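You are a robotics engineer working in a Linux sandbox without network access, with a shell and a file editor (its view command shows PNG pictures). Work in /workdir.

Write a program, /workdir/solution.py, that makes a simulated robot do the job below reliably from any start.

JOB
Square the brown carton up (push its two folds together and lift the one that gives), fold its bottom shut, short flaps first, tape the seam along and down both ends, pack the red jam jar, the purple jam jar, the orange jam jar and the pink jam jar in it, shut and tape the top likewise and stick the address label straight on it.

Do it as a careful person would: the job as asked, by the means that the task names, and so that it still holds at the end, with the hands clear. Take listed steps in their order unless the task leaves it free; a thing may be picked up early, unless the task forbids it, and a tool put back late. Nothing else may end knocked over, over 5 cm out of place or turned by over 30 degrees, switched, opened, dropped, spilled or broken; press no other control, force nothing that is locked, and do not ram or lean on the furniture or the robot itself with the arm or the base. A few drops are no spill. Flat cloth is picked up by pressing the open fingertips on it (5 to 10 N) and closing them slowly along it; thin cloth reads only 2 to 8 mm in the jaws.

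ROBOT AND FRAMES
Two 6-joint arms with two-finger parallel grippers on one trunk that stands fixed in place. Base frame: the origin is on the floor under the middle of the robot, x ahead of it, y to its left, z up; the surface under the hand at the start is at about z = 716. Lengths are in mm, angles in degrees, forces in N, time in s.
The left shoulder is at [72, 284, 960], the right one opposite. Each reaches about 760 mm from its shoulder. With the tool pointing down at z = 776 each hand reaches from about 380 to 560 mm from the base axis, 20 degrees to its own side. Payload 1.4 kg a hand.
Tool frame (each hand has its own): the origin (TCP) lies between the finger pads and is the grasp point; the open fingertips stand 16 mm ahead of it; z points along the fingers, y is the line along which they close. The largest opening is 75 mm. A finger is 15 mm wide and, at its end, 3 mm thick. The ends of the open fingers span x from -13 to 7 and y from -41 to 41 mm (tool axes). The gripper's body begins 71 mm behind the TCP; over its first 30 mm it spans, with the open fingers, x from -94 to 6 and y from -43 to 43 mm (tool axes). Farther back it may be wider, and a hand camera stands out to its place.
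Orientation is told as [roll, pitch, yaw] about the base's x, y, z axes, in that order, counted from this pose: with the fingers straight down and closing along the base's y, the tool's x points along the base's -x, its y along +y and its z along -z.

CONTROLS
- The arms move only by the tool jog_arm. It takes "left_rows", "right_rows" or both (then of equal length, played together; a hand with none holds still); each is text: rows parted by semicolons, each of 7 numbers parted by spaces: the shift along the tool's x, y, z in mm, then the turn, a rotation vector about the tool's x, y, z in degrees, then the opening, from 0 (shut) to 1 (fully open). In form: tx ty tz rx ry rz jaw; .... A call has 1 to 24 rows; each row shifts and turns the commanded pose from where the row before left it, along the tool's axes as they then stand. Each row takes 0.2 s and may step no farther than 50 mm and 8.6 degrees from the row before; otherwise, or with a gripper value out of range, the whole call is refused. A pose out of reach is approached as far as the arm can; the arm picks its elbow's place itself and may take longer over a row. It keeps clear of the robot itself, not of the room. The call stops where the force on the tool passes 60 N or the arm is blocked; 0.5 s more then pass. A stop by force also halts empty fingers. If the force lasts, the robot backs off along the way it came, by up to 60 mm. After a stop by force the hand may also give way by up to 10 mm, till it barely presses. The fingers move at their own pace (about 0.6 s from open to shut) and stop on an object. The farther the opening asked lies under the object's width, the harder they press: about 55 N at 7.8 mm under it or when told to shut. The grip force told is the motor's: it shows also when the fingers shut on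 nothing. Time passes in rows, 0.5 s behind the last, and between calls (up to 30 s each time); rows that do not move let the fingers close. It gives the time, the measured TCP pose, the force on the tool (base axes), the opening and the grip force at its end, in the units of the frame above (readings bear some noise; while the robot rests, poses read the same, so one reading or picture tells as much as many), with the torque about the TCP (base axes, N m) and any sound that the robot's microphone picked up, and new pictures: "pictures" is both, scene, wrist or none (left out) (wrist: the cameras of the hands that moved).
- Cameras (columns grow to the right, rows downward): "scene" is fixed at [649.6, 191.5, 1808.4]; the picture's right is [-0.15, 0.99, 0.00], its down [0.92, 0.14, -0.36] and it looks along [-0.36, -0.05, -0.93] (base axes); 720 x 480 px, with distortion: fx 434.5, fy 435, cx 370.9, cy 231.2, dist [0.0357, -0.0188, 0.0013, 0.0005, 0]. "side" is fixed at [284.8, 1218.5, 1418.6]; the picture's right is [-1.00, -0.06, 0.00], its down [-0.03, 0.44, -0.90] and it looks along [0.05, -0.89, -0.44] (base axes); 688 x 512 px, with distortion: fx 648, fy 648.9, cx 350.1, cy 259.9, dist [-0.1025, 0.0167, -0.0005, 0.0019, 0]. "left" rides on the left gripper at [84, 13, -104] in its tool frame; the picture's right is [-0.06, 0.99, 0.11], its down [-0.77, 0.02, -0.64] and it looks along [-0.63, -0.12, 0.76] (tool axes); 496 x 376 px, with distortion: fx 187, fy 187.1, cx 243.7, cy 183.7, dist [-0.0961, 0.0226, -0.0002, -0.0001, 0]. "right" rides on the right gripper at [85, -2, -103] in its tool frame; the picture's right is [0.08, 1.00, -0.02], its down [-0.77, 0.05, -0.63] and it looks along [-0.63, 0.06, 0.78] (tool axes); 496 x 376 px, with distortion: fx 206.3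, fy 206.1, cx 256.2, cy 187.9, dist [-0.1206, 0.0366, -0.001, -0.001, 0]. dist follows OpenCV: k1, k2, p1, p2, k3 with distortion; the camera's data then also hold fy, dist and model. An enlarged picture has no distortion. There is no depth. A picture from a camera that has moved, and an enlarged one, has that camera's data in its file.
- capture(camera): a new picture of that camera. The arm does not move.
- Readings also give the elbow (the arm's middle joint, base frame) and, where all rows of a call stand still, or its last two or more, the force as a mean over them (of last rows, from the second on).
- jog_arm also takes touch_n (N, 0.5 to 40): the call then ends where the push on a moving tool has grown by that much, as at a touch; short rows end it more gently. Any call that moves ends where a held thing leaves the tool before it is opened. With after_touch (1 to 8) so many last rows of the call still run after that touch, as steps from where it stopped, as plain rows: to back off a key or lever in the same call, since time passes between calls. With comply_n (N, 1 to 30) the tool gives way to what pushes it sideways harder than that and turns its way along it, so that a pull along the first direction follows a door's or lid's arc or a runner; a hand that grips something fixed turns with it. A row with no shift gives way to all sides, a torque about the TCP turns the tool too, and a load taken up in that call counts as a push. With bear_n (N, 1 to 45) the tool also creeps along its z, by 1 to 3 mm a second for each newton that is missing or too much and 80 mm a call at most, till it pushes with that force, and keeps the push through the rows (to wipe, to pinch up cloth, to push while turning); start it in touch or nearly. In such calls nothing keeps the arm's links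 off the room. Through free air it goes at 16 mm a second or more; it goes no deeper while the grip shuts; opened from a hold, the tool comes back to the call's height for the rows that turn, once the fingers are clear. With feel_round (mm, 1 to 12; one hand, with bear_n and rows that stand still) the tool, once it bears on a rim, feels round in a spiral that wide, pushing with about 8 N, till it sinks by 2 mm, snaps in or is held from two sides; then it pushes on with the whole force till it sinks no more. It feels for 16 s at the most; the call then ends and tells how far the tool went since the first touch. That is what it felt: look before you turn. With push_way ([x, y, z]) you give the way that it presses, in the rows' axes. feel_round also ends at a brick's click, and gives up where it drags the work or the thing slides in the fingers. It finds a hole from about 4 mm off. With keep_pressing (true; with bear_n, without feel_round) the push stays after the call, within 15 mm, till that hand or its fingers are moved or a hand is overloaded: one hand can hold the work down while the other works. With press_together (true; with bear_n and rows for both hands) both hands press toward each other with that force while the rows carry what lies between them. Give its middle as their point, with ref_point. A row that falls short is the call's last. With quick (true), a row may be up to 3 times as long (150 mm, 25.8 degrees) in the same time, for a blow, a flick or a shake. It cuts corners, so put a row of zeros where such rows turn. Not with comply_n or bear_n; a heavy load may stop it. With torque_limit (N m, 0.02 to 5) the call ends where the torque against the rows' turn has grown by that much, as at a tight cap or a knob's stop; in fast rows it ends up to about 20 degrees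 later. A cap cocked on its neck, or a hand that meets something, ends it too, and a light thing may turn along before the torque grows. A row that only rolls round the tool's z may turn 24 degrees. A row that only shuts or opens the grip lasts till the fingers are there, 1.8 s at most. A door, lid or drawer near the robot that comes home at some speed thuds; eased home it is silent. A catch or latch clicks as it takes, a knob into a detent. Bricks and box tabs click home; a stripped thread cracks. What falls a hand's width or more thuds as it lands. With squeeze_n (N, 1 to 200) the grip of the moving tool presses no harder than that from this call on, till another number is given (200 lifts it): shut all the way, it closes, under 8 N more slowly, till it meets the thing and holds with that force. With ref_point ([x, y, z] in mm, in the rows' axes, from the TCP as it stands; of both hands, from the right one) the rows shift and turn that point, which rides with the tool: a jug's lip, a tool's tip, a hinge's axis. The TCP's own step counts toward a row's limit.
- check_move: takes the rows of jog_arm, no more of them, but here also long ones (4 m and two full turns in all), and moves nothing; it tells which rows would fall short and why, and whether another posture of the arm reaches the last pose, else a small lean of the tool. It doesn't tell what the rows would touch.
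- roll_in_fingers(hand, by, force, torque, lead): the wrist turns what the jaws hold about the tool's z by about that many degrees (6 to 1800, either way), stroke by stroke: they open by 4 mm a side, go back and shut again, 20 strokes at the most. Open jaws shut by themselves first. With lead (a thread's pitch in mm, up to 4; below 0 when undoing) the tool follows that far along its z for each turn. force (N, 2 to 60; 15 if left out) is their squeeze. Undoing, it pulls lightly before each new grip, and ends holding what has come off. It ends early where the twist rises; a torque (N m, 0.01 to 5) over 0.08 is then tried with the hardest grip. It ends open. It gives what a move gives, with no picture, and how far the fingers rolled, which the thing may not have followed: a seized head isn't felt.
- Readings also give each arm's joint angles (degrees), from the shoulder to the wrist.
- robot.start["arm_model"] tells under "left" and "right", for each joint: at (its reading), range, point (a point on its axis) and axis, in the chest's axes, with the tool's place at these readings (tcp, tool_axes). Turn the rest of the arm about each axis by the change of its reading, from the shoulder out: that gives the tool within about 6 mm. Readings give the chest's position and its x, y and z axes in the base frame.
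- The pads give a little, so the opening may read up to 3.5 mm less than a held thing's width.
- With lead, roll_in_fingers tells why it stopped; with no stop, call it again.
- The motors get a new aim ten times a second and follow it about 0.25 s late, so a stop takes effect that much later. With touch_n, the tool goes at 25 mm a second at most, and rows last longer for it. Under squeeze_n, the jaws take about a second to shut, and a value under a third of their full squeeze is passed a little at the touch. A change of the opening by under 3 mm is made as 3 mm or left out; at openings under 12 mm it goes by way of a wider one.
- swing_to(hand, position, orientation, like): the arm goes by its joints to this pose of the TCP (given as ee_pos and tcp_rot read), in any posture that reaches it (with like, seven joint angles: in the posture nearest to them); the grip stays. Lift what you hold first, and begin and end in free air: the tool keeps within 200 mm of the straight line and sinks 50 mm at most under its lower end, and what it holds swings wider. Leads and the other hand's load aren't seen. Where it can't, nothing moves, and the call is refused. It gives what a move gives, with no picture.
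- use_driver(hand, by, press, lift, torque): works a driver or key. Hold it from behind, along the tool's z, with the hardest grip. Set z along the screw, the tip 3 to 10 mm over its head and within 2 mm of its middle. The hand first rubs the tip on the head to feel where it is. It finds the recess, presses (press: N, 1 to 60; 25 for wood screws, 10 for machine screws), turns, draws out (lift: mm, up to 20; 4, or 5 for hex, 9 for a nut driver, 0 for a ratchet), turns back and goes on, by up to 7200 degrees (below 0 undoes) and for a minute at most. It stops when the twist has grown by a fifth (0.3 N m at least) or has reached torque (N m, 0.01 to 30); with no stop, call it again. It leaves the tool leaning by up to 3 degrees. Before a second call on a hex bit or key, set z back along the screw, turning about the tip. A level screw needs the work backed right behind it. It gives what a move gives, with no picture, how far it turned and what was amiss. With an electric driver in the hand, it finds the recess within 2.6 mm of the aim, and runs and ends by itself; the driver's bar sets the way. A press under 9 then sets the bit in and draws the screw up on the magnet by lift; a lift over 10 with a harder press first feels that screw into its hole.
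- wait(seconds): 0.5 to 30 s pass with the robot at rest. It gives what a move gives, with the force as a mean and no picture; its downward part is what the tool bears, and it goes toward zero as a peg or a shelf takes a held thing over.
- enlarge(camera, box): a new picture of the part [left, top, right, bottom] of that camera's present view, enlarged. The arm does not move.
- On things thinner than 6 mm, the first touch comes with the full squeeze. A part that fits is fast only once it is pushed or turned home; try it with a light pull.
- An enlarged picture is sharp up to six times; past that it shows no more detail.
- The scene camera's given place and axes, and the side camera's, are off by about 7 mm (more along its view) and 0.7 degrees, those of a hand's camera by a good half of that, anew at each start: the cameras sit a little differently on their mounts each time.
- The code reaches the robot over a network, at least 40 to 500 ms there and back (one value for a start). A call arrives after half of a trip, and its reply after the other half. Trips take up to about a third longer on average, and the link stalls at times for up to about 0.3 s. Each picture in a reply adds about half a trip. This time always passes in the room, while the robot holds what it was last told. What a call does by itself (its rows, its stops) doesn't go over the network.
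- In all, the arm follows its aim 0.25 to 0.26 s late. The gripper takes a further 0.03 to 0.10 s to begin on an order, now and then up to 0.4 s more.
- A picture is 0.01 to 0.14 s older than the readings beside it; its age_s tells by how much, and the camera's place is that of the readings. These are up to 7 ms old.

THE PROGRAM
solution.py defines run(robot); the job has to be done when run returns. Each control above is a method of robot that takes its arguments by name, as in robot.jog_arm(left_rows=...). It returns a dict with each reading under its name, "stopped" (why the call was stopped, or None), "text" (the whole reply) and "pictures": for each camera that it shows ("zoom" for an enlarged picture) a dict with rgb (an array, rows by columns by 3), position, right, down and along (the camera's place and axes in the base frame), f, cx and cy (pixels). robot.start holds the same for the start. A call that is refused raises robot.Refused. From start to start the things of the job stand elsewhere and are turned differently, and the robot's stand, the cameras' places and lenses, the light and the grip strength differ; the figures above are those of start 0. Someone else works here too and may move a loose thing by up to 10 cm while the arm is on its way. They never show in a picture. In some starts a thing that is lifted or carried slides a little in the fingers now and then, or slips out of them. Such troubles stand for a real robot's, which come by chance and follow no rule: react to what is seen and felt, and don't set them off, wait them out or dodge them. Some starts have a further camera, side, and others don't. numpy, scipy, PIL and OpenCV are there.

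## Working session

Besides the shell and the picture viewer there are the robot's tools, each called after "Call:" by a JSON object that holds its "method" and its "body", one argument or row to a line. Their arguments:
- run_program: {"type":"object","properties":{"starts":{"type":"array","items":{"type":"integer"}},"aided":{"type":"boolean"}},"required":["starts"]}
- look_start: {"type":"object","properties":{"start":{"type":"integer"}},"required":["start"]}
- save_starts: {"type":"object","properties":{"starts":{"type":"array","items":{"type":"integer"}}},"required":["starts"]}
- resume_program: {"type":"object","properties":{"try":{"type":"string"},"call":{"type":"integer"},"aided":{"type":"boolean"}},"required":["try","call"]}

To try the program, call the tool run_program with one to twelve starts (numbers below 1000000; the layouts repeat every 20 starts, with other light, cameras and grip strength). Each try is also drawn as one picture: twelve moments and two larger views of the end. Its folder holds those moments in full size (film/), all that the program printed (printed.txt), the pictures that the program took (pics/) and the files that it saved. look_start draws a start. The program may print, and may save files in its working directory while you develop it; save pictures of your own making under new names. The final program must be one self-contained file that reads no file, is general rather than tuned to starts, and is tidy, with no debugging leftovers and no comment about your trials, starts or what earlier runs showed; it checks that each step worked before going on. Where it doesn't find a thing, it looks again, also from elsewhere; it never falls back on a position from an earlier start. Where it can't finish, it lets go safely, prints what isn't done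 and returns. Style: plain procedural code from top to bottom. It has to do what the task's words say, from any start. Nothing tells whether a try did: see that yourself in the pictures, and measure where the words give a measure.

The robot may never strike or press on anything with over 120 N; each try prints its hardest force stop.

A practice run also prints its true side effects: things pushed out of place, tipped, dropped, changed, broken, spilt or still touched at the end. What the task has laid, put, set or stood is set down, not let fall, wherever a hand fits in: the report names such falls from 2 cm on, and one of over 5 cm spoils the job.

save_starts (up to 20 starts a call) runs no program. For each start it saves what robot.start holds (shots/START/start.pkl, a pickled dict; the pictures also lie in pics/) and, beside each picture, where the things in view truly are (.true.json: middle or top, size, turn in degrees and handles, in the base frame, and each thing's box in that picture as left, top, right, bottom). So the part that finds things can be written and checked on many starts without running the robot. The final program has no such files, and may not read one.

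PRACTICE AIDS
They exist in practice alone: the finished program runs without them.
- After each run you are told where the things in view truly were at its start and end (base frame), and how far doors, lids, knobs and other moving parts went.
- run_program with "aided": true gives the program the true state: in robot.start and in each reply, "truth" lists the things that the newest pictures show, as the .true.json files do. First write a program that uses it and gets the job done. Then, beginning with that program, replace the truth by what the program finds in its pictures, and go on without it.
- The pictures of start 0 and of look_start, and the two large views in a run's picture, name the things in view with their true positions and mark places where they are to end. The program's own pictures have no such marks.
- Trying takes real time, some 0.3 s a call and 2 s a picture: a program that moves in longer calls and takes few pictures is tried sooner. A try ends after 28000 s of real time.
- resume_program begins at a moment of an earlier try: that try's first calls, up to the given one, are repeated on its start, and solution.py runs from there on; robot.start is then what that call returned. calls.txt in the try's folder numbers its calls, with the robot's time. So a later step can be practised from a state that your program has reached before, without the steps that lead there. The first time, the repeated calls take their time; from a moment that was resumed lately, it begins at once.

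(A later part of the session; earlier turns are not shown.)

```bash
cd /workdir && wc -l src/*.py && cat src/a_arm.py src/b_motion.py
```

```text
   202 src/a_arm.py
   321 src/b_motion.py
   427 src/c_vision.py
   154 src/d_survey.py
   140 src/e_plan.py
   164 src/f_square.py
   373 src/g_fold.py
   191 src/h_tape.py
   102 src/i_pack.py
   115 src/j_label.py
    94 src/k_job.py
  2283 total
"""Squares up a carton, tapes its bottom, packs four jam jars, tapes its top and sticks the label on."""
import itertools
import math
import re

import cv2
import numpy as np
from scipy.optimize import least_squares
from scipy.spatial.transform import Rotation

HANDS = ("left", "right")
X, Y, UP = np.eye(3)
S = {}      # what is known of the robot and the work


class Trouble(Exception):
    """A step that could not be done."""


# ---------------------------------------------------------------- geometry

def vec(*parts):
    return np.array(parts, float)


def norm(v):
    return np.linalg.norm(v, axis=-1)


def unit(v):
    return v / np.maximum(norm(v), 1e-9)[..., None]


def sin(angle):
    return np.sin(np.radians(angle))


def cos(angle):
    return np.cos(np.radians(angle))


def atan(y, x):
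    return np.degrees(np.arctan2(y, x))


def wrap(angle, period=360.0):
    return (angle + period / 2) % period - period / 2


def rotvec(R):
    return np.degrees(cv2.Rodrigues(R)[0].ravel())


def from_rotvec(v):
    return cv2.Rodrigues(np.radians(v))[0]


def turn(axis, angle):
    return from_rotvec(unit(axis) * angle)


def about(k, angles):
    """Rotations about the k-th axis, one for each angle."""
    R = np.zeros(np.shape(angles) + (3, 3))
    i, j, c, s = (k + 1) % 3, (k + 2) % 3, cos(angles), sin(angles)
    R[..., k, k], R[..., i, i], R[..., j, j], R[..., j, i], R[..., i, j] = 1, c, c, s, -s
    return R


def axes(z, x):
    """Tool axes with the fingers along z and the tool's x nearest to the given way."""
    z = unit(z)
    x = unit(x - z * (x @ z))
    return np.column_stack([x, np.cross(z, x), z])


def lean(way, angle, x):
    """Tool axes with the fingers turned by an angle from straight down toward a level way."""
    return axes(unit(way) * sin(angle) - UP * cos(angle), x)


def box_gap(spheres, middle, A, half):
    """The least distance from balls (x, y, z, radius) to a box."""
    d = np.abs((spheres[..., :3] - middle) @ A) - half
    return (norm(np.maximum(d, 0)) + np.minimum(d.max(axis=-1), 0) - spheres[..., 3]).min(axis=-1)


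def balls_gap(one, other):
    one, other = one[..., :, None, :], other[..., None, :, :]
    return (norm(one[..., :3] - other[..., :3]) - one[..., 3] - other[..., 3]).min(axis=(-1, -2))


# ---------------------------------------------------------------- the arms

DOWN_POSE = np.diag([-1.0, 1.0, -1.0])
BASE = {"left": vec(60, 300, 960), "right": vec(60, -300, 960)}
LOWEST, HIGHEST = vec(-140, -88, 16, -88, 2, -118), vec(140, 118, 175, 88, 178, 118)
SPRINGS = vec(80, 80, 80, 10, 10, 10)       # N m for a radian that a joint gives
FINGERTIP = vec(0, 0, 16)
BEAM = (vec(30, 0, 862), vec(140, 410, 32))
EMPTY = (np.zeros((0, 4)), 0 * UP, FINGERTIP)       # a hand's load: its balls, the force that bears it, and where
HAND_BALLS = np.array([(0, 0, 4, 10), (-10, 0, -20, 18), (-16, 0, -46, 23), (-48, 0, -44, 22), (-78, 0, -56, 22),
                       (-12, 26, -75, 19), (-12, -26, -75, 19), (-76, 26, -75, 19), (-76, -26, -75, 19),
                       (-44, 0, -105, 32), (-44, 0, -140, 31), (-44, 0, -172, 31),
                       (25, 0, -118, 10), (55, 0, -118, 10), (91, 0, -116, 22)], float)
WRIST_BALLS = np.array([(68, 0, -4, 32), (67, 0, 20, 32), (27, 0, 60, 32), (0, 0, 74, 46)], float)
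FOREARM_BALLS = np.array([(10, 0, 35, 38), (10, 0, 70, 33), (0, 0, 125, 39), (0, 40, 195, 40), (0, -40, 195, 40), (-48, 26, 233, 47), (-48, -26, 233, 47)], float)
ARM, LIMB = slice(19, 34), slice(34)        # which balls cover an arm without and with its hand


def other(hand):
    return HANDS[hand == "left"]


def joints(hand, p, R):
    """Joint angles for a tool pose; out of reach, the elbow is told beyond its limit."""
    origin, tilt = S["base"][hand]
    w = (p - 166.3 * R[..., 2] - 44 * R[..., 0] - origin) @ tilt
    swivel = atan(w[..., 1], w[..., 0])
    A = about(2, -swivel) @ tilt.T @ R
    pitch = atan(-A[..., 0, 2], -A[..., 2, 2])
    side = np.degrees(np.arcsin(np.clip(A[..., 1, 2], -1, 1)))
    B = DOWN_POSE @ about(0, -side) @ about(1, -pitch) @ A
    r, h = np.hypot(w[..., 0], w[..., 1]) - 20 + 74 * sin(pitch), w[..., 2] + 74 * cos(pitch)
    d = np.hypot(r, h)
    bend = np.degrees(np.arccos(np.clip((d * d - 264 ** 2 - 252.24 ** 2) / (2 * 264 * 252.24), -1, 1)))
    shoulder = atan(r, h) - atan(252.24 * sin(bend), 264 + 252.24 * cos(bend))
    elbow = bend + 13.76 - np.maximum(d - 516.24, 0) / 4
    return np.stack([swivel, shoulder, elbow, 180 + pitch - shoulder - elbow, 90 - side, atan(B[..., 1, 0], B[..., 0, 0])], axis=-1)


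def links(hand, q):
    """The elbow, and the places and axes of the forearm's end, the wrist and the tool."""
    origin, tilt = S["base"][hand]
    swivel = tilt @ about(2, q[..., 0])
    elbow = origin + 20 * swivel[..., 0] + 264 * (swivel @ about(1, q[..., 1]))[..., 2]
    F = swivel @ about(1, q[..., 1] + q[..., 2] - 180)
    knuckle, A = elbow + F @ vec(60, 0, -245), F @ about(1, q[..., 3])
    wrist = knuckle - 74 * A[..., 2]
    R = A @ about(0, 90 - q[..., 4]) @ DOWN_POSE @ about(2, q[..., 5])
    return elbow, (knuckle, F), (wrist, A), (wrist + 166.3 * R[..., 2] + 44 * R[..., 0], R)


def forward(hand, q):
    return links(hand, q)[3]


def margin(q):
    """Degrees left to the nearest joint limit."""
    return np.minimum(q - LOWEST, HIGHEST - q).min(axis=-1)


def carried(origin, A, local):
    """Balls (x, y, z, radius) given in a frame, told in the room's axes."""
    middles = origin[..., None, :] + local[:, :3] @ np.swapaxes(A, -1, -2)
    return np.concatenate([middles, np.broadcast_to(local[:, 3:], middles.shape[:-1] + (1,))], axis=-1)


def balls(hand, q, jaw=0.0):
    """Balls that cover a hand, its arm, and what it holds."""
    elbow, forearm, wrist, tool = links(hand, q)
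    spread = vec(0, 37 * jaw, 0, 0)
    parts = [carried(*tool, np.vstack([HAND_BALLS[:4] + spread, HAND_BALLS[:4] - spread, HAND_BALLS[4:]])),
             carried(*wrist, WRIST_BALLS), carried(*forearm, FOREARM_BALLS)]
    parts += [carried(elbow + t * (BASE[hand] - elbow), np.eye(3), vec(0, 0, 0, 44)[None]) for t in (0.2, 0.4, 0.6, 0.8)]
    return np.concatenate(parts + [carried(*tool, S["load"][hand][0])], axis=-2)


def jacobian(hand, q, at):
    """Metres for a radian that a point of the tool moves with each joint."""
    p, R = forward(hand, q[..., None, :] + 0.01 * np.eye(7, 6))
    point = p + R @ at
    return (point[..., :6, :] - point[..., 6:, :]) / 1000 / math.radians(0.01)


def give(hand, q, push, at):
    """By how much the soft joints give when a point of the tool pushes with a force."""
    return np.degrees(jacobian(hand, q, at) @ push / SPRINGS)


def misread(hand, q):
    """By how much the joints' true angles differ from the motors': an offset, and the play that the arm's weight takes up."""
    _, (knuckle, _), (wrist, A), (p, R) = links(hand, q)
    palm = p + R @ vec(-36, 0, -100)
    levers = [(np.cross(UP, palm - hinge) * axis).sum(axis=-1) for hinge, axis in ((knuckle, A[..., 1]), (wrist, -A[..., 0]), (wrist, R[..., 2]))]
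    return S["offsets"][hand] + 0.25 * np.tanh(np.stack(levers, axis=-1) / vec(10, 12, 6)) @ np.eye(6)[3:]


def rectified(hand, p, R):
    """A pose told by the robot, moved along with the arm's true base."""
    origin, tilt = S["base"][hand]
    return origin + tilt @ (p - BASE[hand]), tilt @ R


def motor_angles(hand):
    R = Rotation.from_euler("xyz", S["reading"][hand + "_tcp_rot"], degrees=True).as_matrix() @ DOWN_POSE
    return joints(hand, *rectified(hand, vec(*S["reading"][hand + "_ee_pos"]), R))


def posture(hand):
    q = motor_angles(hand)
    return q + misread(hand, q)


def pose(hand):
    return forward(hand, posture(hand))


def fingertip(hand, at=FINGERTIP):
    p, R = pose(hand)
    return p + R @ at


def opening(hand):
    return S["reading"][hand + "_finger_gap"]


def felt(hand, at=FINGERTIP):
    """The force with which a point of the tool pushes, from how far the joints give."""
    q = posture(hand)
    return np.linalg.lstsq(jacobian(hand, q, at) / SPRINGS[:, None], np.radians(S["aim"][hand][:6] - q), rcond=None)[0]


# ---------------------------------------------------------------- moving

def strides(hand, track, step, degrees):
    """How many rows each piece of a track of joint angles needs."""
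    p, R = forward(hand, track[:, :6])
    turned = np.degrees(np.arccos(np.clip(((R[1:] * R[:-1]).sum(axis=(1, 2)) - 1) / 2, -1, 1)))
    return np.maximum(norm(np.diff(p, axis=0)) / step, turned / degrees)


def between(track, places):
    return np.column_stack([np.interp(places, range(len(track)), column) for column in track.T])


def allowance(hand, q):
    """What to add to true joint angles to have the motors' aims."""
    return give(hand, q, *S["load"][hand][1:]) - misread(hand, q)


def in_rows(tracks):
    """Tracks cut into steps that fit a row, each with the motors' aims put before it."""
    full = {}
    for hand, track in tracks.items():
        track = np.vstack([S["aim"][hand], track])
        motors = np.clip(track[:, :6] + allowance(hand, track[:, :6]), LOWEST, HIGHEST)
        full[hand] = np.column_stack([np.vstack([S["sent"][hand], motors[1:]]), track])
    counts = np.ceil(np.max([strides(hand, track, 48, 8.3) for hand, track in full.items()], axis=0) + 1e-6)
    places = np.concatenate([i + np.arange(1, n + 1) / n for i, n in enumerate(counts)])
    check_tracks(full)  #DEV
    return {hand: between(track, places) for hand, track in full.items()}


def play(robot, tracks, or_less=False):
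    """Plays tracks of true joint angles and openings. It goes on past a few rows that fall only a little short."""
    shortfall = 0.0
    while min(map(len, tracks.values())):
        tracks = in_rows(tracks)
        done, stop, missed = send(robot, {hand: np.array_split(track, math.ceil(len(track) / 24))[0] for hand, track in tracks.items()})
        shortfall += missed
        if shortfall > 40 and not or_less:
            raise Trouble(stop)
        if shortfall > 40:
            return
        tracks = {hand: track[done:, 6:] for hand, track in tracks.items()}


def send(robot, tracks):
    """Makes one call and keeps count of where the motors were sent. Tells how many rows ran, what stopped them, and how badly."""
    rows = {}
    for hand, track in tracks.items():
        p, R = forward(hand, np.vstack([S["sent"][hand], track[:, :6]]))
        steps = [(*(p[i + 1] - p[i]) @ R[i], *rotvec(R[i].T @ R[i + 1]), jaw) for i, jaw in enumerate(track[:, 12])]
        rows[hand + "_rows"] = ";".join(" ".join("%.4f" % number for number in step) for step in steps)
    S["reading"] = reply = robot.jog_arm(**rows)
    S["heard"] += re.findall(r"\w+", reply.get("heard") or "")
    short = {hand: reply[key] for hand in HANDS for key in reply if key.startswith(hand + " hand out of reach")}
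    stop, missed = reply["stopped"] or " ".join(short.values()), math.inf if reply["stopped"] else 4.0 * len(short)
    row = re.search(r"row (\d+)", stop)
    for hand, track in tracks.items():
        track = track[:max(int(row.group(1)), 1)] if row else track
        (a, b), (A, B) = forward(hand, np.vstack([S["sent"][hand], track[:, :6]])[-2:])
        S["sent"][hand], S["aim"][hand] = np.split(track[-1], [6])
        missing = re.search(r"short by ([\d.]+) mm and ([\d.]+)", short.get(hand, ""))
        if missing:
            length, angle = map(float, missing.groups())
            S["sent"][hand] = joints(hand, b + unit(a - b) * length, B @ turn(rotvec(B.T @ A), angle))
            missed += length + angle
        if "measured one" in stop:
            S["sent"][hand] = motor_angles(hand)
        S["unsure"][hand] += 1
        if missing or reply["stopped"]:
            S["unsure"][hand] = math.inf
            take_aim(hand, track[-1, 12])
    after_call(reply)  #DEV
    return len(track), stop, missed


def take_aim(hand, jaw):
    """Goes on from where the motors were last sent."""
    S["aim"][hand] = np.r_[S["sent"][hand] - allowance(hand, S["sent"][hand]), jaw]


def renew_aim(robot, hand):
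    """Tells an arm in free air its whole pose, since after many calls or a stop the count of its steps is no longer exact."""
    (origin, tilt), (p, R) = S["base"][hand], forward(hand, S["sent"][hand])
    orientation = Rotation.from_matrix(tilt.T @ R @ DOWN_POSE).as_euler("xyz", degrees=True)
    was = [fingertip(one) for one in (hand, other(hand))]  #DEV
    try:
        S["reading"] = robot.swing_to(hand=hand, position=(BASE[hand] + (p - origin) @ tilt).tolist(), orientation=orientation.tolist(),
                                      like=S["reading"][hand + "_joint angles"])
        log("   renew", hand[0], S["unsure"][hand], *[fm(fingertip(one) - p, 1) for one, p in zip((hand, other(hand)), was)])  #DEV
        S["unsure"][hand] = 0
    except robot.Refused as refusal:
        print("The %s arm keeps its count for now: %s" % (hand, refusal))


def named(left, right):
    return {hand: part for hand, part in zip(HANDS, (left, right)) if part is not None}


def off_beam(hand, q, jaw):
    return box_gap(balls(hand, np.array([q, q + allowance(hand, q)]), jaw or 0.0), *beam(hand)).min(axis=0) / 2 - 1


def arms_gap(postures):
    """The room between the arms as their control reckons it; it lets the hands themselves come close."""
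    one, two = (balls(hand, q + allowance(hand, q), jaw) - (*S["base"][hand][0] - BASE[hand], 0) for hand, q, jaw in postures)
    return np.minimum(balls_gap(one[..., ARM, :], two[..., LIMB, :]), balls_gap(one[..., LIMB, :], two[..., ARM, :]))


def leaned_off(R, wanted):
    """Tool axes near R at which nothing that is wanted is below zero."""
    nudges = np.array([about(k, angle) for k, angle in ((0, 0.1), (1, 0.1), (2, 0.1), (2, 0))])
    for _ in range(40):
        lack = (np.minimum(wanted(nudges @ R), 0) ** 2).sum(axis=1)
        if lack[3] < 0.5:
            break
        R = turn(lack[3] - lack[:3], 1.0) @ R
    leaned(DEV["hand"], _)  #DEV
    return R


def state_of(hand, way, beside=None):
    """Joint angles and opening for a waypoint (position, axes, opening); an opening of None stays as it is.
    The tool leans about its fingertips where it has to, to keep off the beam and off the other arm in a given state."""
    jaw = S["aim"][hand][6] if way[2] is None else way[2]

    def solved(R):
        return np.clip(joints(hand, way[0] + (way[1] - R) @ FINGERTIP, R), LOWEST - 4, HIGHEST + 4)

    def wanted(R):
        q = solved(R)
        if beside is None or hand in S["taken"]:
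            return off_beam(hand, q, jaw)[:, None]
        return np.column_stack([off_beam(hand, q, jaw), arms_gap([(hand, q, jaw), (other(hand), beside[:6], beside[6])]) / 2 - 7])

    DEV["hand"] = hand  #DEV
    return np.r_[solved(leaned_off(way[1], wanted)), jaw]


def move(robot, left=None, right=None, step=15.0, degrees=6.0, or_less=False):
    """Moves the hands together along straight lines through their waypoints."""
    ways = {hand: way if isinstance(way, list) else [way] for hand, way in named(left, right).items()}
    states, starts, tracks = dict(S["aim"]), dict(S["aim"]), {hand: [] for hand in ways}
    for i in range(max(map(len, ways.values()))):
        pairs = {}
        for hand, way in ways.items():
            p, R, jaw = way[min(i, len(way) - 1)]
            pairs[hand] = np.array([starts[hand], state_of(hand, (p, R, starts[hand][6] if jaw is None else jaw))])
            starts[hand] = pairs[hand][1]
        n = math.ceil(max(strides(hand, pair, step, degrees)[0] for hand, pair in pairs.items()) + 1e-6)
        for k, (hand, pair) in itertools.product(np.arange(1, n + 1) / n, pairs.items()):
            (a, b), (A, B) = forward(hand, pair[:, :6])
            states[hand] = state_of(hand, (a + (b - a) * k, A @ from_rotvec(rotvec(A.T @ B) * k), pair[1, 6]), states[other(hand)])
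            tracks[hand].append(states[hand])
    play(robot, tracks, or_less)


def grip(robot, left=None, right=None):
    play(robot, {hand: [np.r_[S["aim"][hand][:6], jaw]] for hand, jaw in named(left, right).items()})


def beam(hand):
    """A box round the robot's beam, both where it is and where an arm's control takes it to be."""
    shift = S["base"][hand][0] - BASE[hand] if hand else 0 * X
    return BEAM[0] + shift / 2, np.eye(3), BEAM[1] + np.abs(shift) / 2


def room(spheres, hand=None, but=()):
    """The distances from balls to the table, the robot's beam and each known thing."""
    boxes = [beam(hand)] + [box for name, parts in S["things"].items() if name not in but for box in parts]
    return np.array([(spheres[..., 2] - spheres[..., 3]).min(axis=-1) - S["table"]] + [box_gap(spheres, *box) for box in boxes])


def stays_clear(gaps, spheres, distance=22):
    """Whether a way keeps a good distance from everything, except near ends that lie closer."""
    gone = np.r_[0, np.cumsum(norm(np.diff(spheres[..., :3], axis=0)).max(axis=1))]
    asked = np.minimum(np.minimum(gaps[..., :1] + gone / 8, gaps[..., -1:] + (gone[-1] - gone) / 8) - 3, distance)
    return (gaps >= asked).all()


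def route(hand, start, goal, beside=None, distance=22):
    """Postures between which the arm can swing freely from start to goal, or None."""
    jaw = max(start[6], goal[6])

    def gaps(spheres):
        return room(spheres, hand) if beside is None else np.vstack([room(spheres, hand), balls_gap(spheres, beside) - 15])

    def free(a, b):
        spheres = balls(hand, np.linspace(a, b, 3 + int(np.abs(b - a).max() / 2))[:, :6], jaw)
        return stays_clear(gaps(spheres), spheres, distance)

    if free(start, goal):
        return np.array([start, goal])
    chance = np.random.default_rng(0)
    nodes = start + (goal - start) * chance.uniform(-0.3, 1.3, (500, 1)).clip(0, 1)
    nodes[:, :6] += chance.normal(size=(500, 6)) * chance.uniform(3, 35, (500, 1))
    p, R = forward(hand, np.array([start, goal])[:, :6])
    nodes[:8, :6] = np.vstack([joints(hand, p + UP * rise, R) for rise in (40, 80, 130, 200)])
    nodes[8:10, :6] = [(end[0], 10, 70, 60, 90, end[5]) for end in (start, goal)]
    kept = (margin(nodes[:, :6]) > 5) & (gaps(balls(hand, nodes[:, :6], jaw)).min(axis=0) > distance)
    nodes, plain = np.vstack([start, goal, nodes[kept][:200]]), 2 + kept[:10].sum()
    length = norm((nodes[:, None] - nodes)[..., :6] * vec(1.5, 1.5, 1.2, 1, 1, 0.7)) + 10
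    length[:plain, :plain] *= 0.6
    cost, paths, offers = {0: 0.0}, {0: [0]}, np.full(length.shape, np.inf)
    offers[0, 2:] = (length[0] + 1.5 * length[1])[2:]
    for _ in range(1200):
        i, j = np.unravel_index(offers.argmin(), offers.shape)
        if np.isinf(offers[i, j]):
            break
        offers[i, j] = np.inf
        if free(nodes[i], nodes[j]):
            cost[j], paths[j] = cost[i] + length[i, j], paths[i] + [j]
            if free(nodes[j], goal):
                return nodes[paths[j] + [1]]
            offers[j] = cost[j] + length[j] + 1.5 * length[1]
            offers[:, [1, *paths]] = np.inf
    return route(hand, start, goal, beside, distance - 12) if distance > 0 else None


def follow(robot, routes, step):
    """Plays routes of equal length at an even pace."""
    spent = np.r_[0, np.cumsum(np.max([strides(h, r, step, 7.5) for h, r in routes.items()], axis=0) + 1e-6)]
    places = np.interp(np.linspace(0, spent[-1], 1 + math.ceil(spent[-1]))[1:], spent, range(len(spent)))
    play(robot, {hand: between(track, places) for hand, track in routes.items()})
    for hand in routes:
        if S["unsure"][hand] > 15:
            renew_aim(robot, hand)


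def evenly(postures):
    gone = np.r_[0, np.cumsum(norm(np.diff(postures, axis=0)) + 1e-6)]
    return between(postures, np.interp(np.linspace(0, gone[-1], 120), gone, range(len(gone))))


def swing(robot, left=None, right=None, step=42.0):
    """Takes the hands through free air to a waypoint each, round all known things and each other."""
    goals = {hand: state_of(hand, way) for hand, way in named(left, right).items()}
    if len(goals) == 2:
        routes = {hand: route(hand, S["aim"][hand], goal) for hand, goal in goals.items()}
        if all(found is not None for found in routes.values()):
            routes = {hand: evenly(found) for hand, found in routes.items()}
            spheres = [balls(hand, track[:, :6], track[:, 6].max()) for hand, track in routes.items()]
            if stays_clear(balls_gap(*spheres) - 15, np.concatenate(spheres, axis=1)):
                return follow(robot, routes, step)
    for order in (list(goals), list(goals)[::-1])[:len(goals)]:
        states, routes = dict(S["aim"]), {}
        for hand in order:
            still = states[other(hand)]
            routes[hand] = route(hand, states[hand], goals[hand], balls(other(hand), still[:6], still[6]))
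            states[hand] = goals[hand]
        if all(found is not None for found in routes.values()):
            for hand in order:
                follow(robot, {hand: evenly(routes[hand])}, step)
            return
    raise Trouble("no free way for the arm")


SPARE = vec(5, 5, 14, 6, 12, 4)


def slack(q):
    """For each joint, the degrees left to its limits beyond what is kept spare."""
    return np.minimum(q - LOWEST - SPARE, HIGHEST - q - SPARE.clip(0, 8))


def tip(hand, point, R, jaw=None, push=0 * UP, at=FINGERTIP):
    """A waypoint that puts a point of the hand at a place, pushing with a force. The tool leans off R if the reach or the beam needs it."""
    def postures(R):
        q = joints(hand, point - R @ at, R)
        return q, q + give(hand, q, push, at)

    def wanted(R):
        q, asked = postures(R)
        return np.column_stack([slack(q), margin(asked + allowance(hand, asked)) - 2, off_beam(hand, asked, jaw) - 2])

    DEV["hand"] = hand  #DEV
    return (*forward(hand, postures(leaned_off(R, wanted))[1]), jaw)


def outward(hand, point):
    """Tool axes that lean away from the arm's base, the more the farther off a point is."""
    way = (point - BASE[hand]) * (1, 1, 0)
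    return lean(way, np.interp(norm(way), (400, 600), (0, 30)), -way)


def aside(hand, jaw=None):
    """A waypoint beside the robot, out of the cameras' way."""
    return (*forward(hand, vec(80 if hand == "left" else -80, 0, 90, 65, 90, 0)), jaw)


def wake(robot):
    S.update(reading=robot.start, heard=[], things={}, table=718.0, aim={}, taken={}, unsure=dict.fromkeys(HANDS, 0))
    S["base"] = {hand: (BASE[hand], np.eye(3)) for hand in HANDS}
    S["offsets"] = {hand: np.zeros(6) for hand in HANDS}
    S["mount"] = {camera: np.zeros(6) for camera in (*HANDS, "scene")}
    S["load"] = {hand: EMPTY for hand in HANDS}
    S["sent"] = {hand: motor_angles(hand) for hand in HANDS}
    S["tint"] = {}
    for hand in HANDS:
        take_aim(hand, min(opening(hand) / 75, 1.0))
```

```bash
cd /workdir && cat src/h_tape.py
```

```text
# ---------------------------------------------------------------- the tape gun

def gun_grasp(for_taping, jaw):
    """The left hand on the gun's handle. For taping it has to sit the other way round, for which the gun must lie across the arm's way."""
    point, R = (vec(-44, -17, -3), lean(X, 8, X)) if for_taping else (vec(-44, -17, 5), lean(X, 3, -X))
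    return [hold("left", point, R, jaw, at=0 * X)]


def gun_in_hand(for_taping):
    """The gun's frame in the tool's axes, as a grasp should leave it."""
    _, point, R, *_ = gun_grasp(for_taping, 0.0)[0]
    return -point @ R, R.T


def see_gun(robot):
    S["gun"] = search(robot, "tape gun", find_gun, "left")
    S["things"]["gun"] = gun_boxes(S["gun"])
    return lying(S["gun"], GUN_HEIGHT)


def slide_gun(robot, by):
    """Slides the gun under a fingertip on its hub, for places where the robot's beam is in the way of a grasp."""
    def finger(along=0.0, down=0.0, onward=0.0):
        middle, A = lying(S["gun"], GUN_HEIGHT)
        point = middle + A @ HUB + 26 * UP + by * along - 12 * unit(by)
        return [hold("left", point, outward("left", point), 0.0, unit(by) * onward - UP * down)]

    reach(robot, ROOM, shifted(finger(), 70 * UP))
    see_gun(robot)
    reach(robot, ROOM, shifted(finger(), 70 * UP))
    work(robot, ROOM, shifted(finger(), 30 * UP), finger(), finger(0, 20), finger(0, 20, 12), finger(1, 20, 12), finger(1, 15), finger(1),
         shifted(finger(1), 70 * UP), step=9)
    peek_gun(robot, "slid")  #DEV
    see_gun(robot)


def short_of_room(place):
    """How much farther out than at a place the gun has to lie for the hand to get round its handle."""
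    return next((out for out in range(0, 100, 5) if ease(moved(lying(place + out * X, GUN_HEIGHT), gun_grasp(False, 1.0)), S["things"]) > 8), 0)


def take_gun(robot, for_taping):
    if not for_taping and short_of_room(S["gun"]):
        slide_gun(robot, (short_of_room(S["gun"]) + 15) * X)
    around = gun_grasp(for_taping, 1.0)
    frame = approach(robot, lying(S["gun"], GUN_HEIGHT), shifted(around, 75 * UP), see_gun)
    work(robot, frame, shifted(around, 50 * UP), around)
    grip(robot, 0.0)
    if not 12 < opening("left") < 32:
        raise Trouble("the tape gun was missed")
    S["in hand"] = origin, A = gun_in_hand(for_taping)
    S["things"].pop("gun")
    take_up(frame, gun_grasp(for_taping, 0.0), np.column_stack([origin + GUN_BALLS[:, :3] @ A.T, GUN_BALLS[:, 3]]), 4, origin + A @ vec(16, -15, 0))
    work(robot, frame, shifted(gun_grasp(for_taping, 0.0), 40 * UP))
    peek_gun(robot, "taken")  #DEV


def lay_gun(robot, for_taping, place):
    frame = lying(place, GUN_HEIGHT)
    reach(robot, frame, shifted(gun_grasp(for_taping, 0.0), 40 * UP), step=22)
    work(robot, frame, gun_grasp(for_taping, 0.0), step=8)
    let_loose("left")
    work(robot, frame, gun_grasp(for_taping, 0.0))
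    grip(robot, 0.8)
    work(robot, frame, shifted(gun_grasp(for_taping, 0.8), 75 * UP))
    S["gun"], S["things"]["gun"] = place, gun_boxes(place)
    peek_gun(robot, "laid")  #DEV


def roller_hold(x, z, slant, push=0 * X, y=0.0):
    """The gun with its roller at a place over the seam, its nose slanting down and back."""
    origin, A = S["in hand"]
    nose, back = -vec(cos(slant), 0, sin(slant)), vec(-sin(slant), 0, cos(slant))
    return [hold("left", vec(x, y, z), np.column_stack([nose, back, np.cross(nose, back)]) @ A.T, 0.0, vec(*push), origin + A @ (ROLLER + vec(0, -2.5, 2)))]


def tape_ran():
    """Whether tape was heard to come off the roll, and not to part, since this was last asked."""
    heard, S["heard"] = S["heard"], []
    return "rip" in heard and "snap" not in heard


def tape_near_half(robot, frame):
    """Rolls the tape up the near wall and on to the middle of the seam.
    Gives the carton's frame as the roller felt it, and whether the tape ran on the wall and on the seam."""
    home_in(robot, frame, roller_hold(-100, 90, 76, y=70) + roller_hold(-135, 75, 74, y=35), step=15)
    home_in(robot, frame, roller_hold(-135, 45, 76, y=20) + roller_hold(-134, 8, 78))
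    frame = home_in(robot, frame, roller_hold(-121, 8, 82) + roller_hold(-115.5, 8, 82, (5, 0, 0)), X)
    peek_gun(robot, "press", frame)  #DEV
    S["heard"].clear()
    home_in(robot, frame, roller_hold(-115.5, 20, 82, (5.5, 0, 1)) + roller_hold(-115.5, 42, 80, (5, 0, 1))
            + roller_hold(-112, 60, 75, (3, 0, 0.5)) + roller_hold(-90, 66, 73), step=6)
    on_wall = tape_ran()
    frame = home_in(robot, frame, roller_hold(-87, 62, 74, (0.5, 0, -6)) + roller_hold(-42, 62, 76, (0.5, 0, -6)), UP, step=6)
    peek_gun(robot, "half", frame)  #DEV
    return frame, on_wall, tape_ran()


def tape_far_half(robot, frame):
    """Rolls the tape on to the seam's end and down the far wall, and tips the gun till its blade cuts. Tells whether it did."""
    frame = home_in(robot, frame, roller_hold(30, 62, 65, (0.5, 0, -6)) + roller_hold(55, 62, 50, (0.5, 0, -6)), UP, degrees=3)
    home_in(robot, frame, roller_hold(88, 62, 32, (0, 0, -5)) + roller_hold(108, 62, 30, (0, 0, -2)) + roller_hold(124, 56, 30) + roller_hold(124, 40, 30), degrees=3)
    on_top = tape_ran()
    frame = home_in(robot, frame, roller_hold(115.5, 39, 32, (-5, 0, -1)), X)
    peek_gun(robot, "wall", frame)  #DEV
    S["heard"] = [sound for sound in S["heard"] if sound != "rip"]
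    home_in(robot, frame, roller_hold(115.5, 10, 32, (-5, 0, -1)))
    whole = on_top and tape_ran()
    for slant in (50, 56, 62, 68):
        if "snap" not in S["heard"]:
            work(robot, frame, roller_hold(115.5, 12, slant, (-5, 0, -1)), step=8, degrees=3)
    peek_gun(robot, "cut", frame)  #DEV
    work(robot, frame, roller_hold(115.5, 12, 50), roller_hold(140, 15, 45), roller_hold(140, 100, 45), step=8)
    return whole and "snap" in S["heard"]


def tape_seam(robot):
    """Lays one strip of tape up the near wall, along the seam and down the far wall. The right hand holds the carton and makes way for it."""
    making_way = [seam_holder(16), seam_holder(0), shifted(seam_holder(0), vec(8, -10, 15)), shifted(side_holder(0), vec(20, 0, 15)), side_holder(0), side_holder(14)]
    for off in (0, 0, 6, -6):
        middle, A = see_standing(robot, (), ("left",))
        take_gun(robot, True)
        reach(robot, (middle, A), roller_hold(-60, 100, 78, y=170), step=25)
        frame, whole, on_seam = tape_near_half(robot, (middle + off * A[:, 1], A))
        if on_seam:
            work(robot, (middle, A), *making_way, step=8)
            whole &= tape_far_half(robot, frame)
            work(robot, frame, roller_hold(20, 150, 60, y=170), step=25)
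        else:
            work(robot, frame, roller_hold(-42, 62, 76), roller_hold(-42, 100, 90), roller_hold(-60, 100, 78, y=170))
        lay_gun(robot, True, S["park"])
        if on_seam and whole:
            return work(robot, frame, side_holder(0), shifted(side_holder(0), vec(0, -50, 70)))
        if on_seam:
            work(robot, see_standing(robot, (), ("left",)), *making_way[::-1], step=8)
    raise Trouble("the tape did not run from end to end")


# ---------------------------------------------------------------- turning the carton over

def turn_over(robot):
    """Lifts the carton by two points under its middle of mass, so that its bottom swings down, and sets it down on that."""
    frame = approach(robot, carton_frame(), wall_clamp(-25, 90, 0, 40), see_standing)
    goal = lying(S["spot"], 0)
    work(robot, frame, wall_clamp(-25, -60, 0, 30), wall_clamp(-25, -60, 0), wall_clamp(-25, -60, 5), step=10)
    work(robot, goal, wall_clamp(-45, 190, 5, 0, 0.5), step=10)
    robot.wait(seconds=3)
    work(robot, goal, wall_clamp(-45, 165, 5), wall_clamp(-10, 140, 5), wall_clamp(25, 106, 5), step=6)
    work(robot, goal, wall_clamp(25, 110, 0), wall_clamp(25, 115, 0, 35), wall_clamp(25, 230, 0, 45))
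    note_carton(resting(lying(S["spot"], ON_BOTTOM)[0], (S["spot"][2], 90, 0), 90, 90, np.zeros(4)))
    watch_carton(robot)
    frame, feeler = see_standing(robot), [hold("right", vec(-35, -20, ON_FLAPS - 18), lean(X, 15, -X))]
    swing(robot, aside("left"))
    reach(robot, frame, shifted(feeler, 60 * UP))
    work(robot, frame, feeler, step=8)
    shut = lag_of(frame, *feeler)[2] < -11
    log("feeler", fm(lag_of(frame, *feeler)))  #DEV
    work(robot, frame, shifted(feeler, 60 * UP))
    if shut:
        note_carton(resting(frame[0] + (ON_FLAPS - ON_BOTTOM) * UP, (S["carton"][YAW], 90, 0), 90, 0, np.full(4, 90)))
        raise Trouble("the carton has not turned over")


# ---------------------------------------------------------------- where to work

def work_spot():
    """Where on the table the standing carton can be folded, taped and turned over."""
    S["in hand"] = gun_in_hand(True)
    stages = [[far_pinch(0.7)], shifted([near_folder(0, 0)], -30 * X), shifted([left_folder(0, 0)], 30 * Y), shifted(right_bender(0, 0.6), 0, 30),
              right_bender(46, 0.0), [both_holder(5), near_holder(90, 6)], [left_folder(90, 11), right_finger(90, 9, 50)], side_holder(14)]
    stages += [roller_hold(*at) for at in ((-130, 75, 78, 0 * X, 35), (-125, 5, 82), (-20, 62, 76), (128, 62, 30), (128, -3, 32), (115, -3, 54))]
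    stages += [roller_hold(*at) + seam_holder(16) for at in ((-113, 48, 79), (-134, 8, 78))]
    stages = [moved((height * UP, np.eye(3)), stage) for height in (ON_FLAPS, ON_BOTTOM) for stage in stages]
    bulk = grid(np.linspace(-104, 104, 5), np.linspace(-79, 79, 4), (0, 60, 170), [10])
    places = grid(np.arange(380, 480, 10), np.arange(-130, 170, 10), np.arange(16, 50, 4))
    return best_place(places, bulk, stages, ("carton",), norm((places - (425, -40, 28)) * (1, 0.4, 3)) / 10)


def gun_park():
    """Where the gun can lie across the left arm's way, clear of the carton as it is squared up and as it stands."""
    bulk = np.vstack([GUN_BALLS + (0, 0, GUN_HEIGHT, 0), [(*point, 0) for point in (HUB, ROLLER, vec(-10, -15, 0))]])
    stages = [shifted(gun_grasp(for_taping, 0.8), height * UP) for for_taping in (False, True) for height in (GUN_HEIGHT, 100)]
    places = grid(np.arange(200, 620, 16), np.arange(100, 640, 16), np.r_[-132:-30:8, 40:140:8])
    del S["things"]["gun"]
    middle, A = lying(squaring_place()[0], 60)
    S["things"]["work"] = [(middle + 20 * A[:, 0], A, vec(235, 130, 60)), (*lying(S["spot"] - (0, 0, 6), 100), vec(125, 100, 100))]
    best = best_place(places, bulk, stages, (), norm(places - S["gun"]) / 40)
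    S["things"].update(work=[], gun=gun_boxes(S["gun"]))
    return best
```

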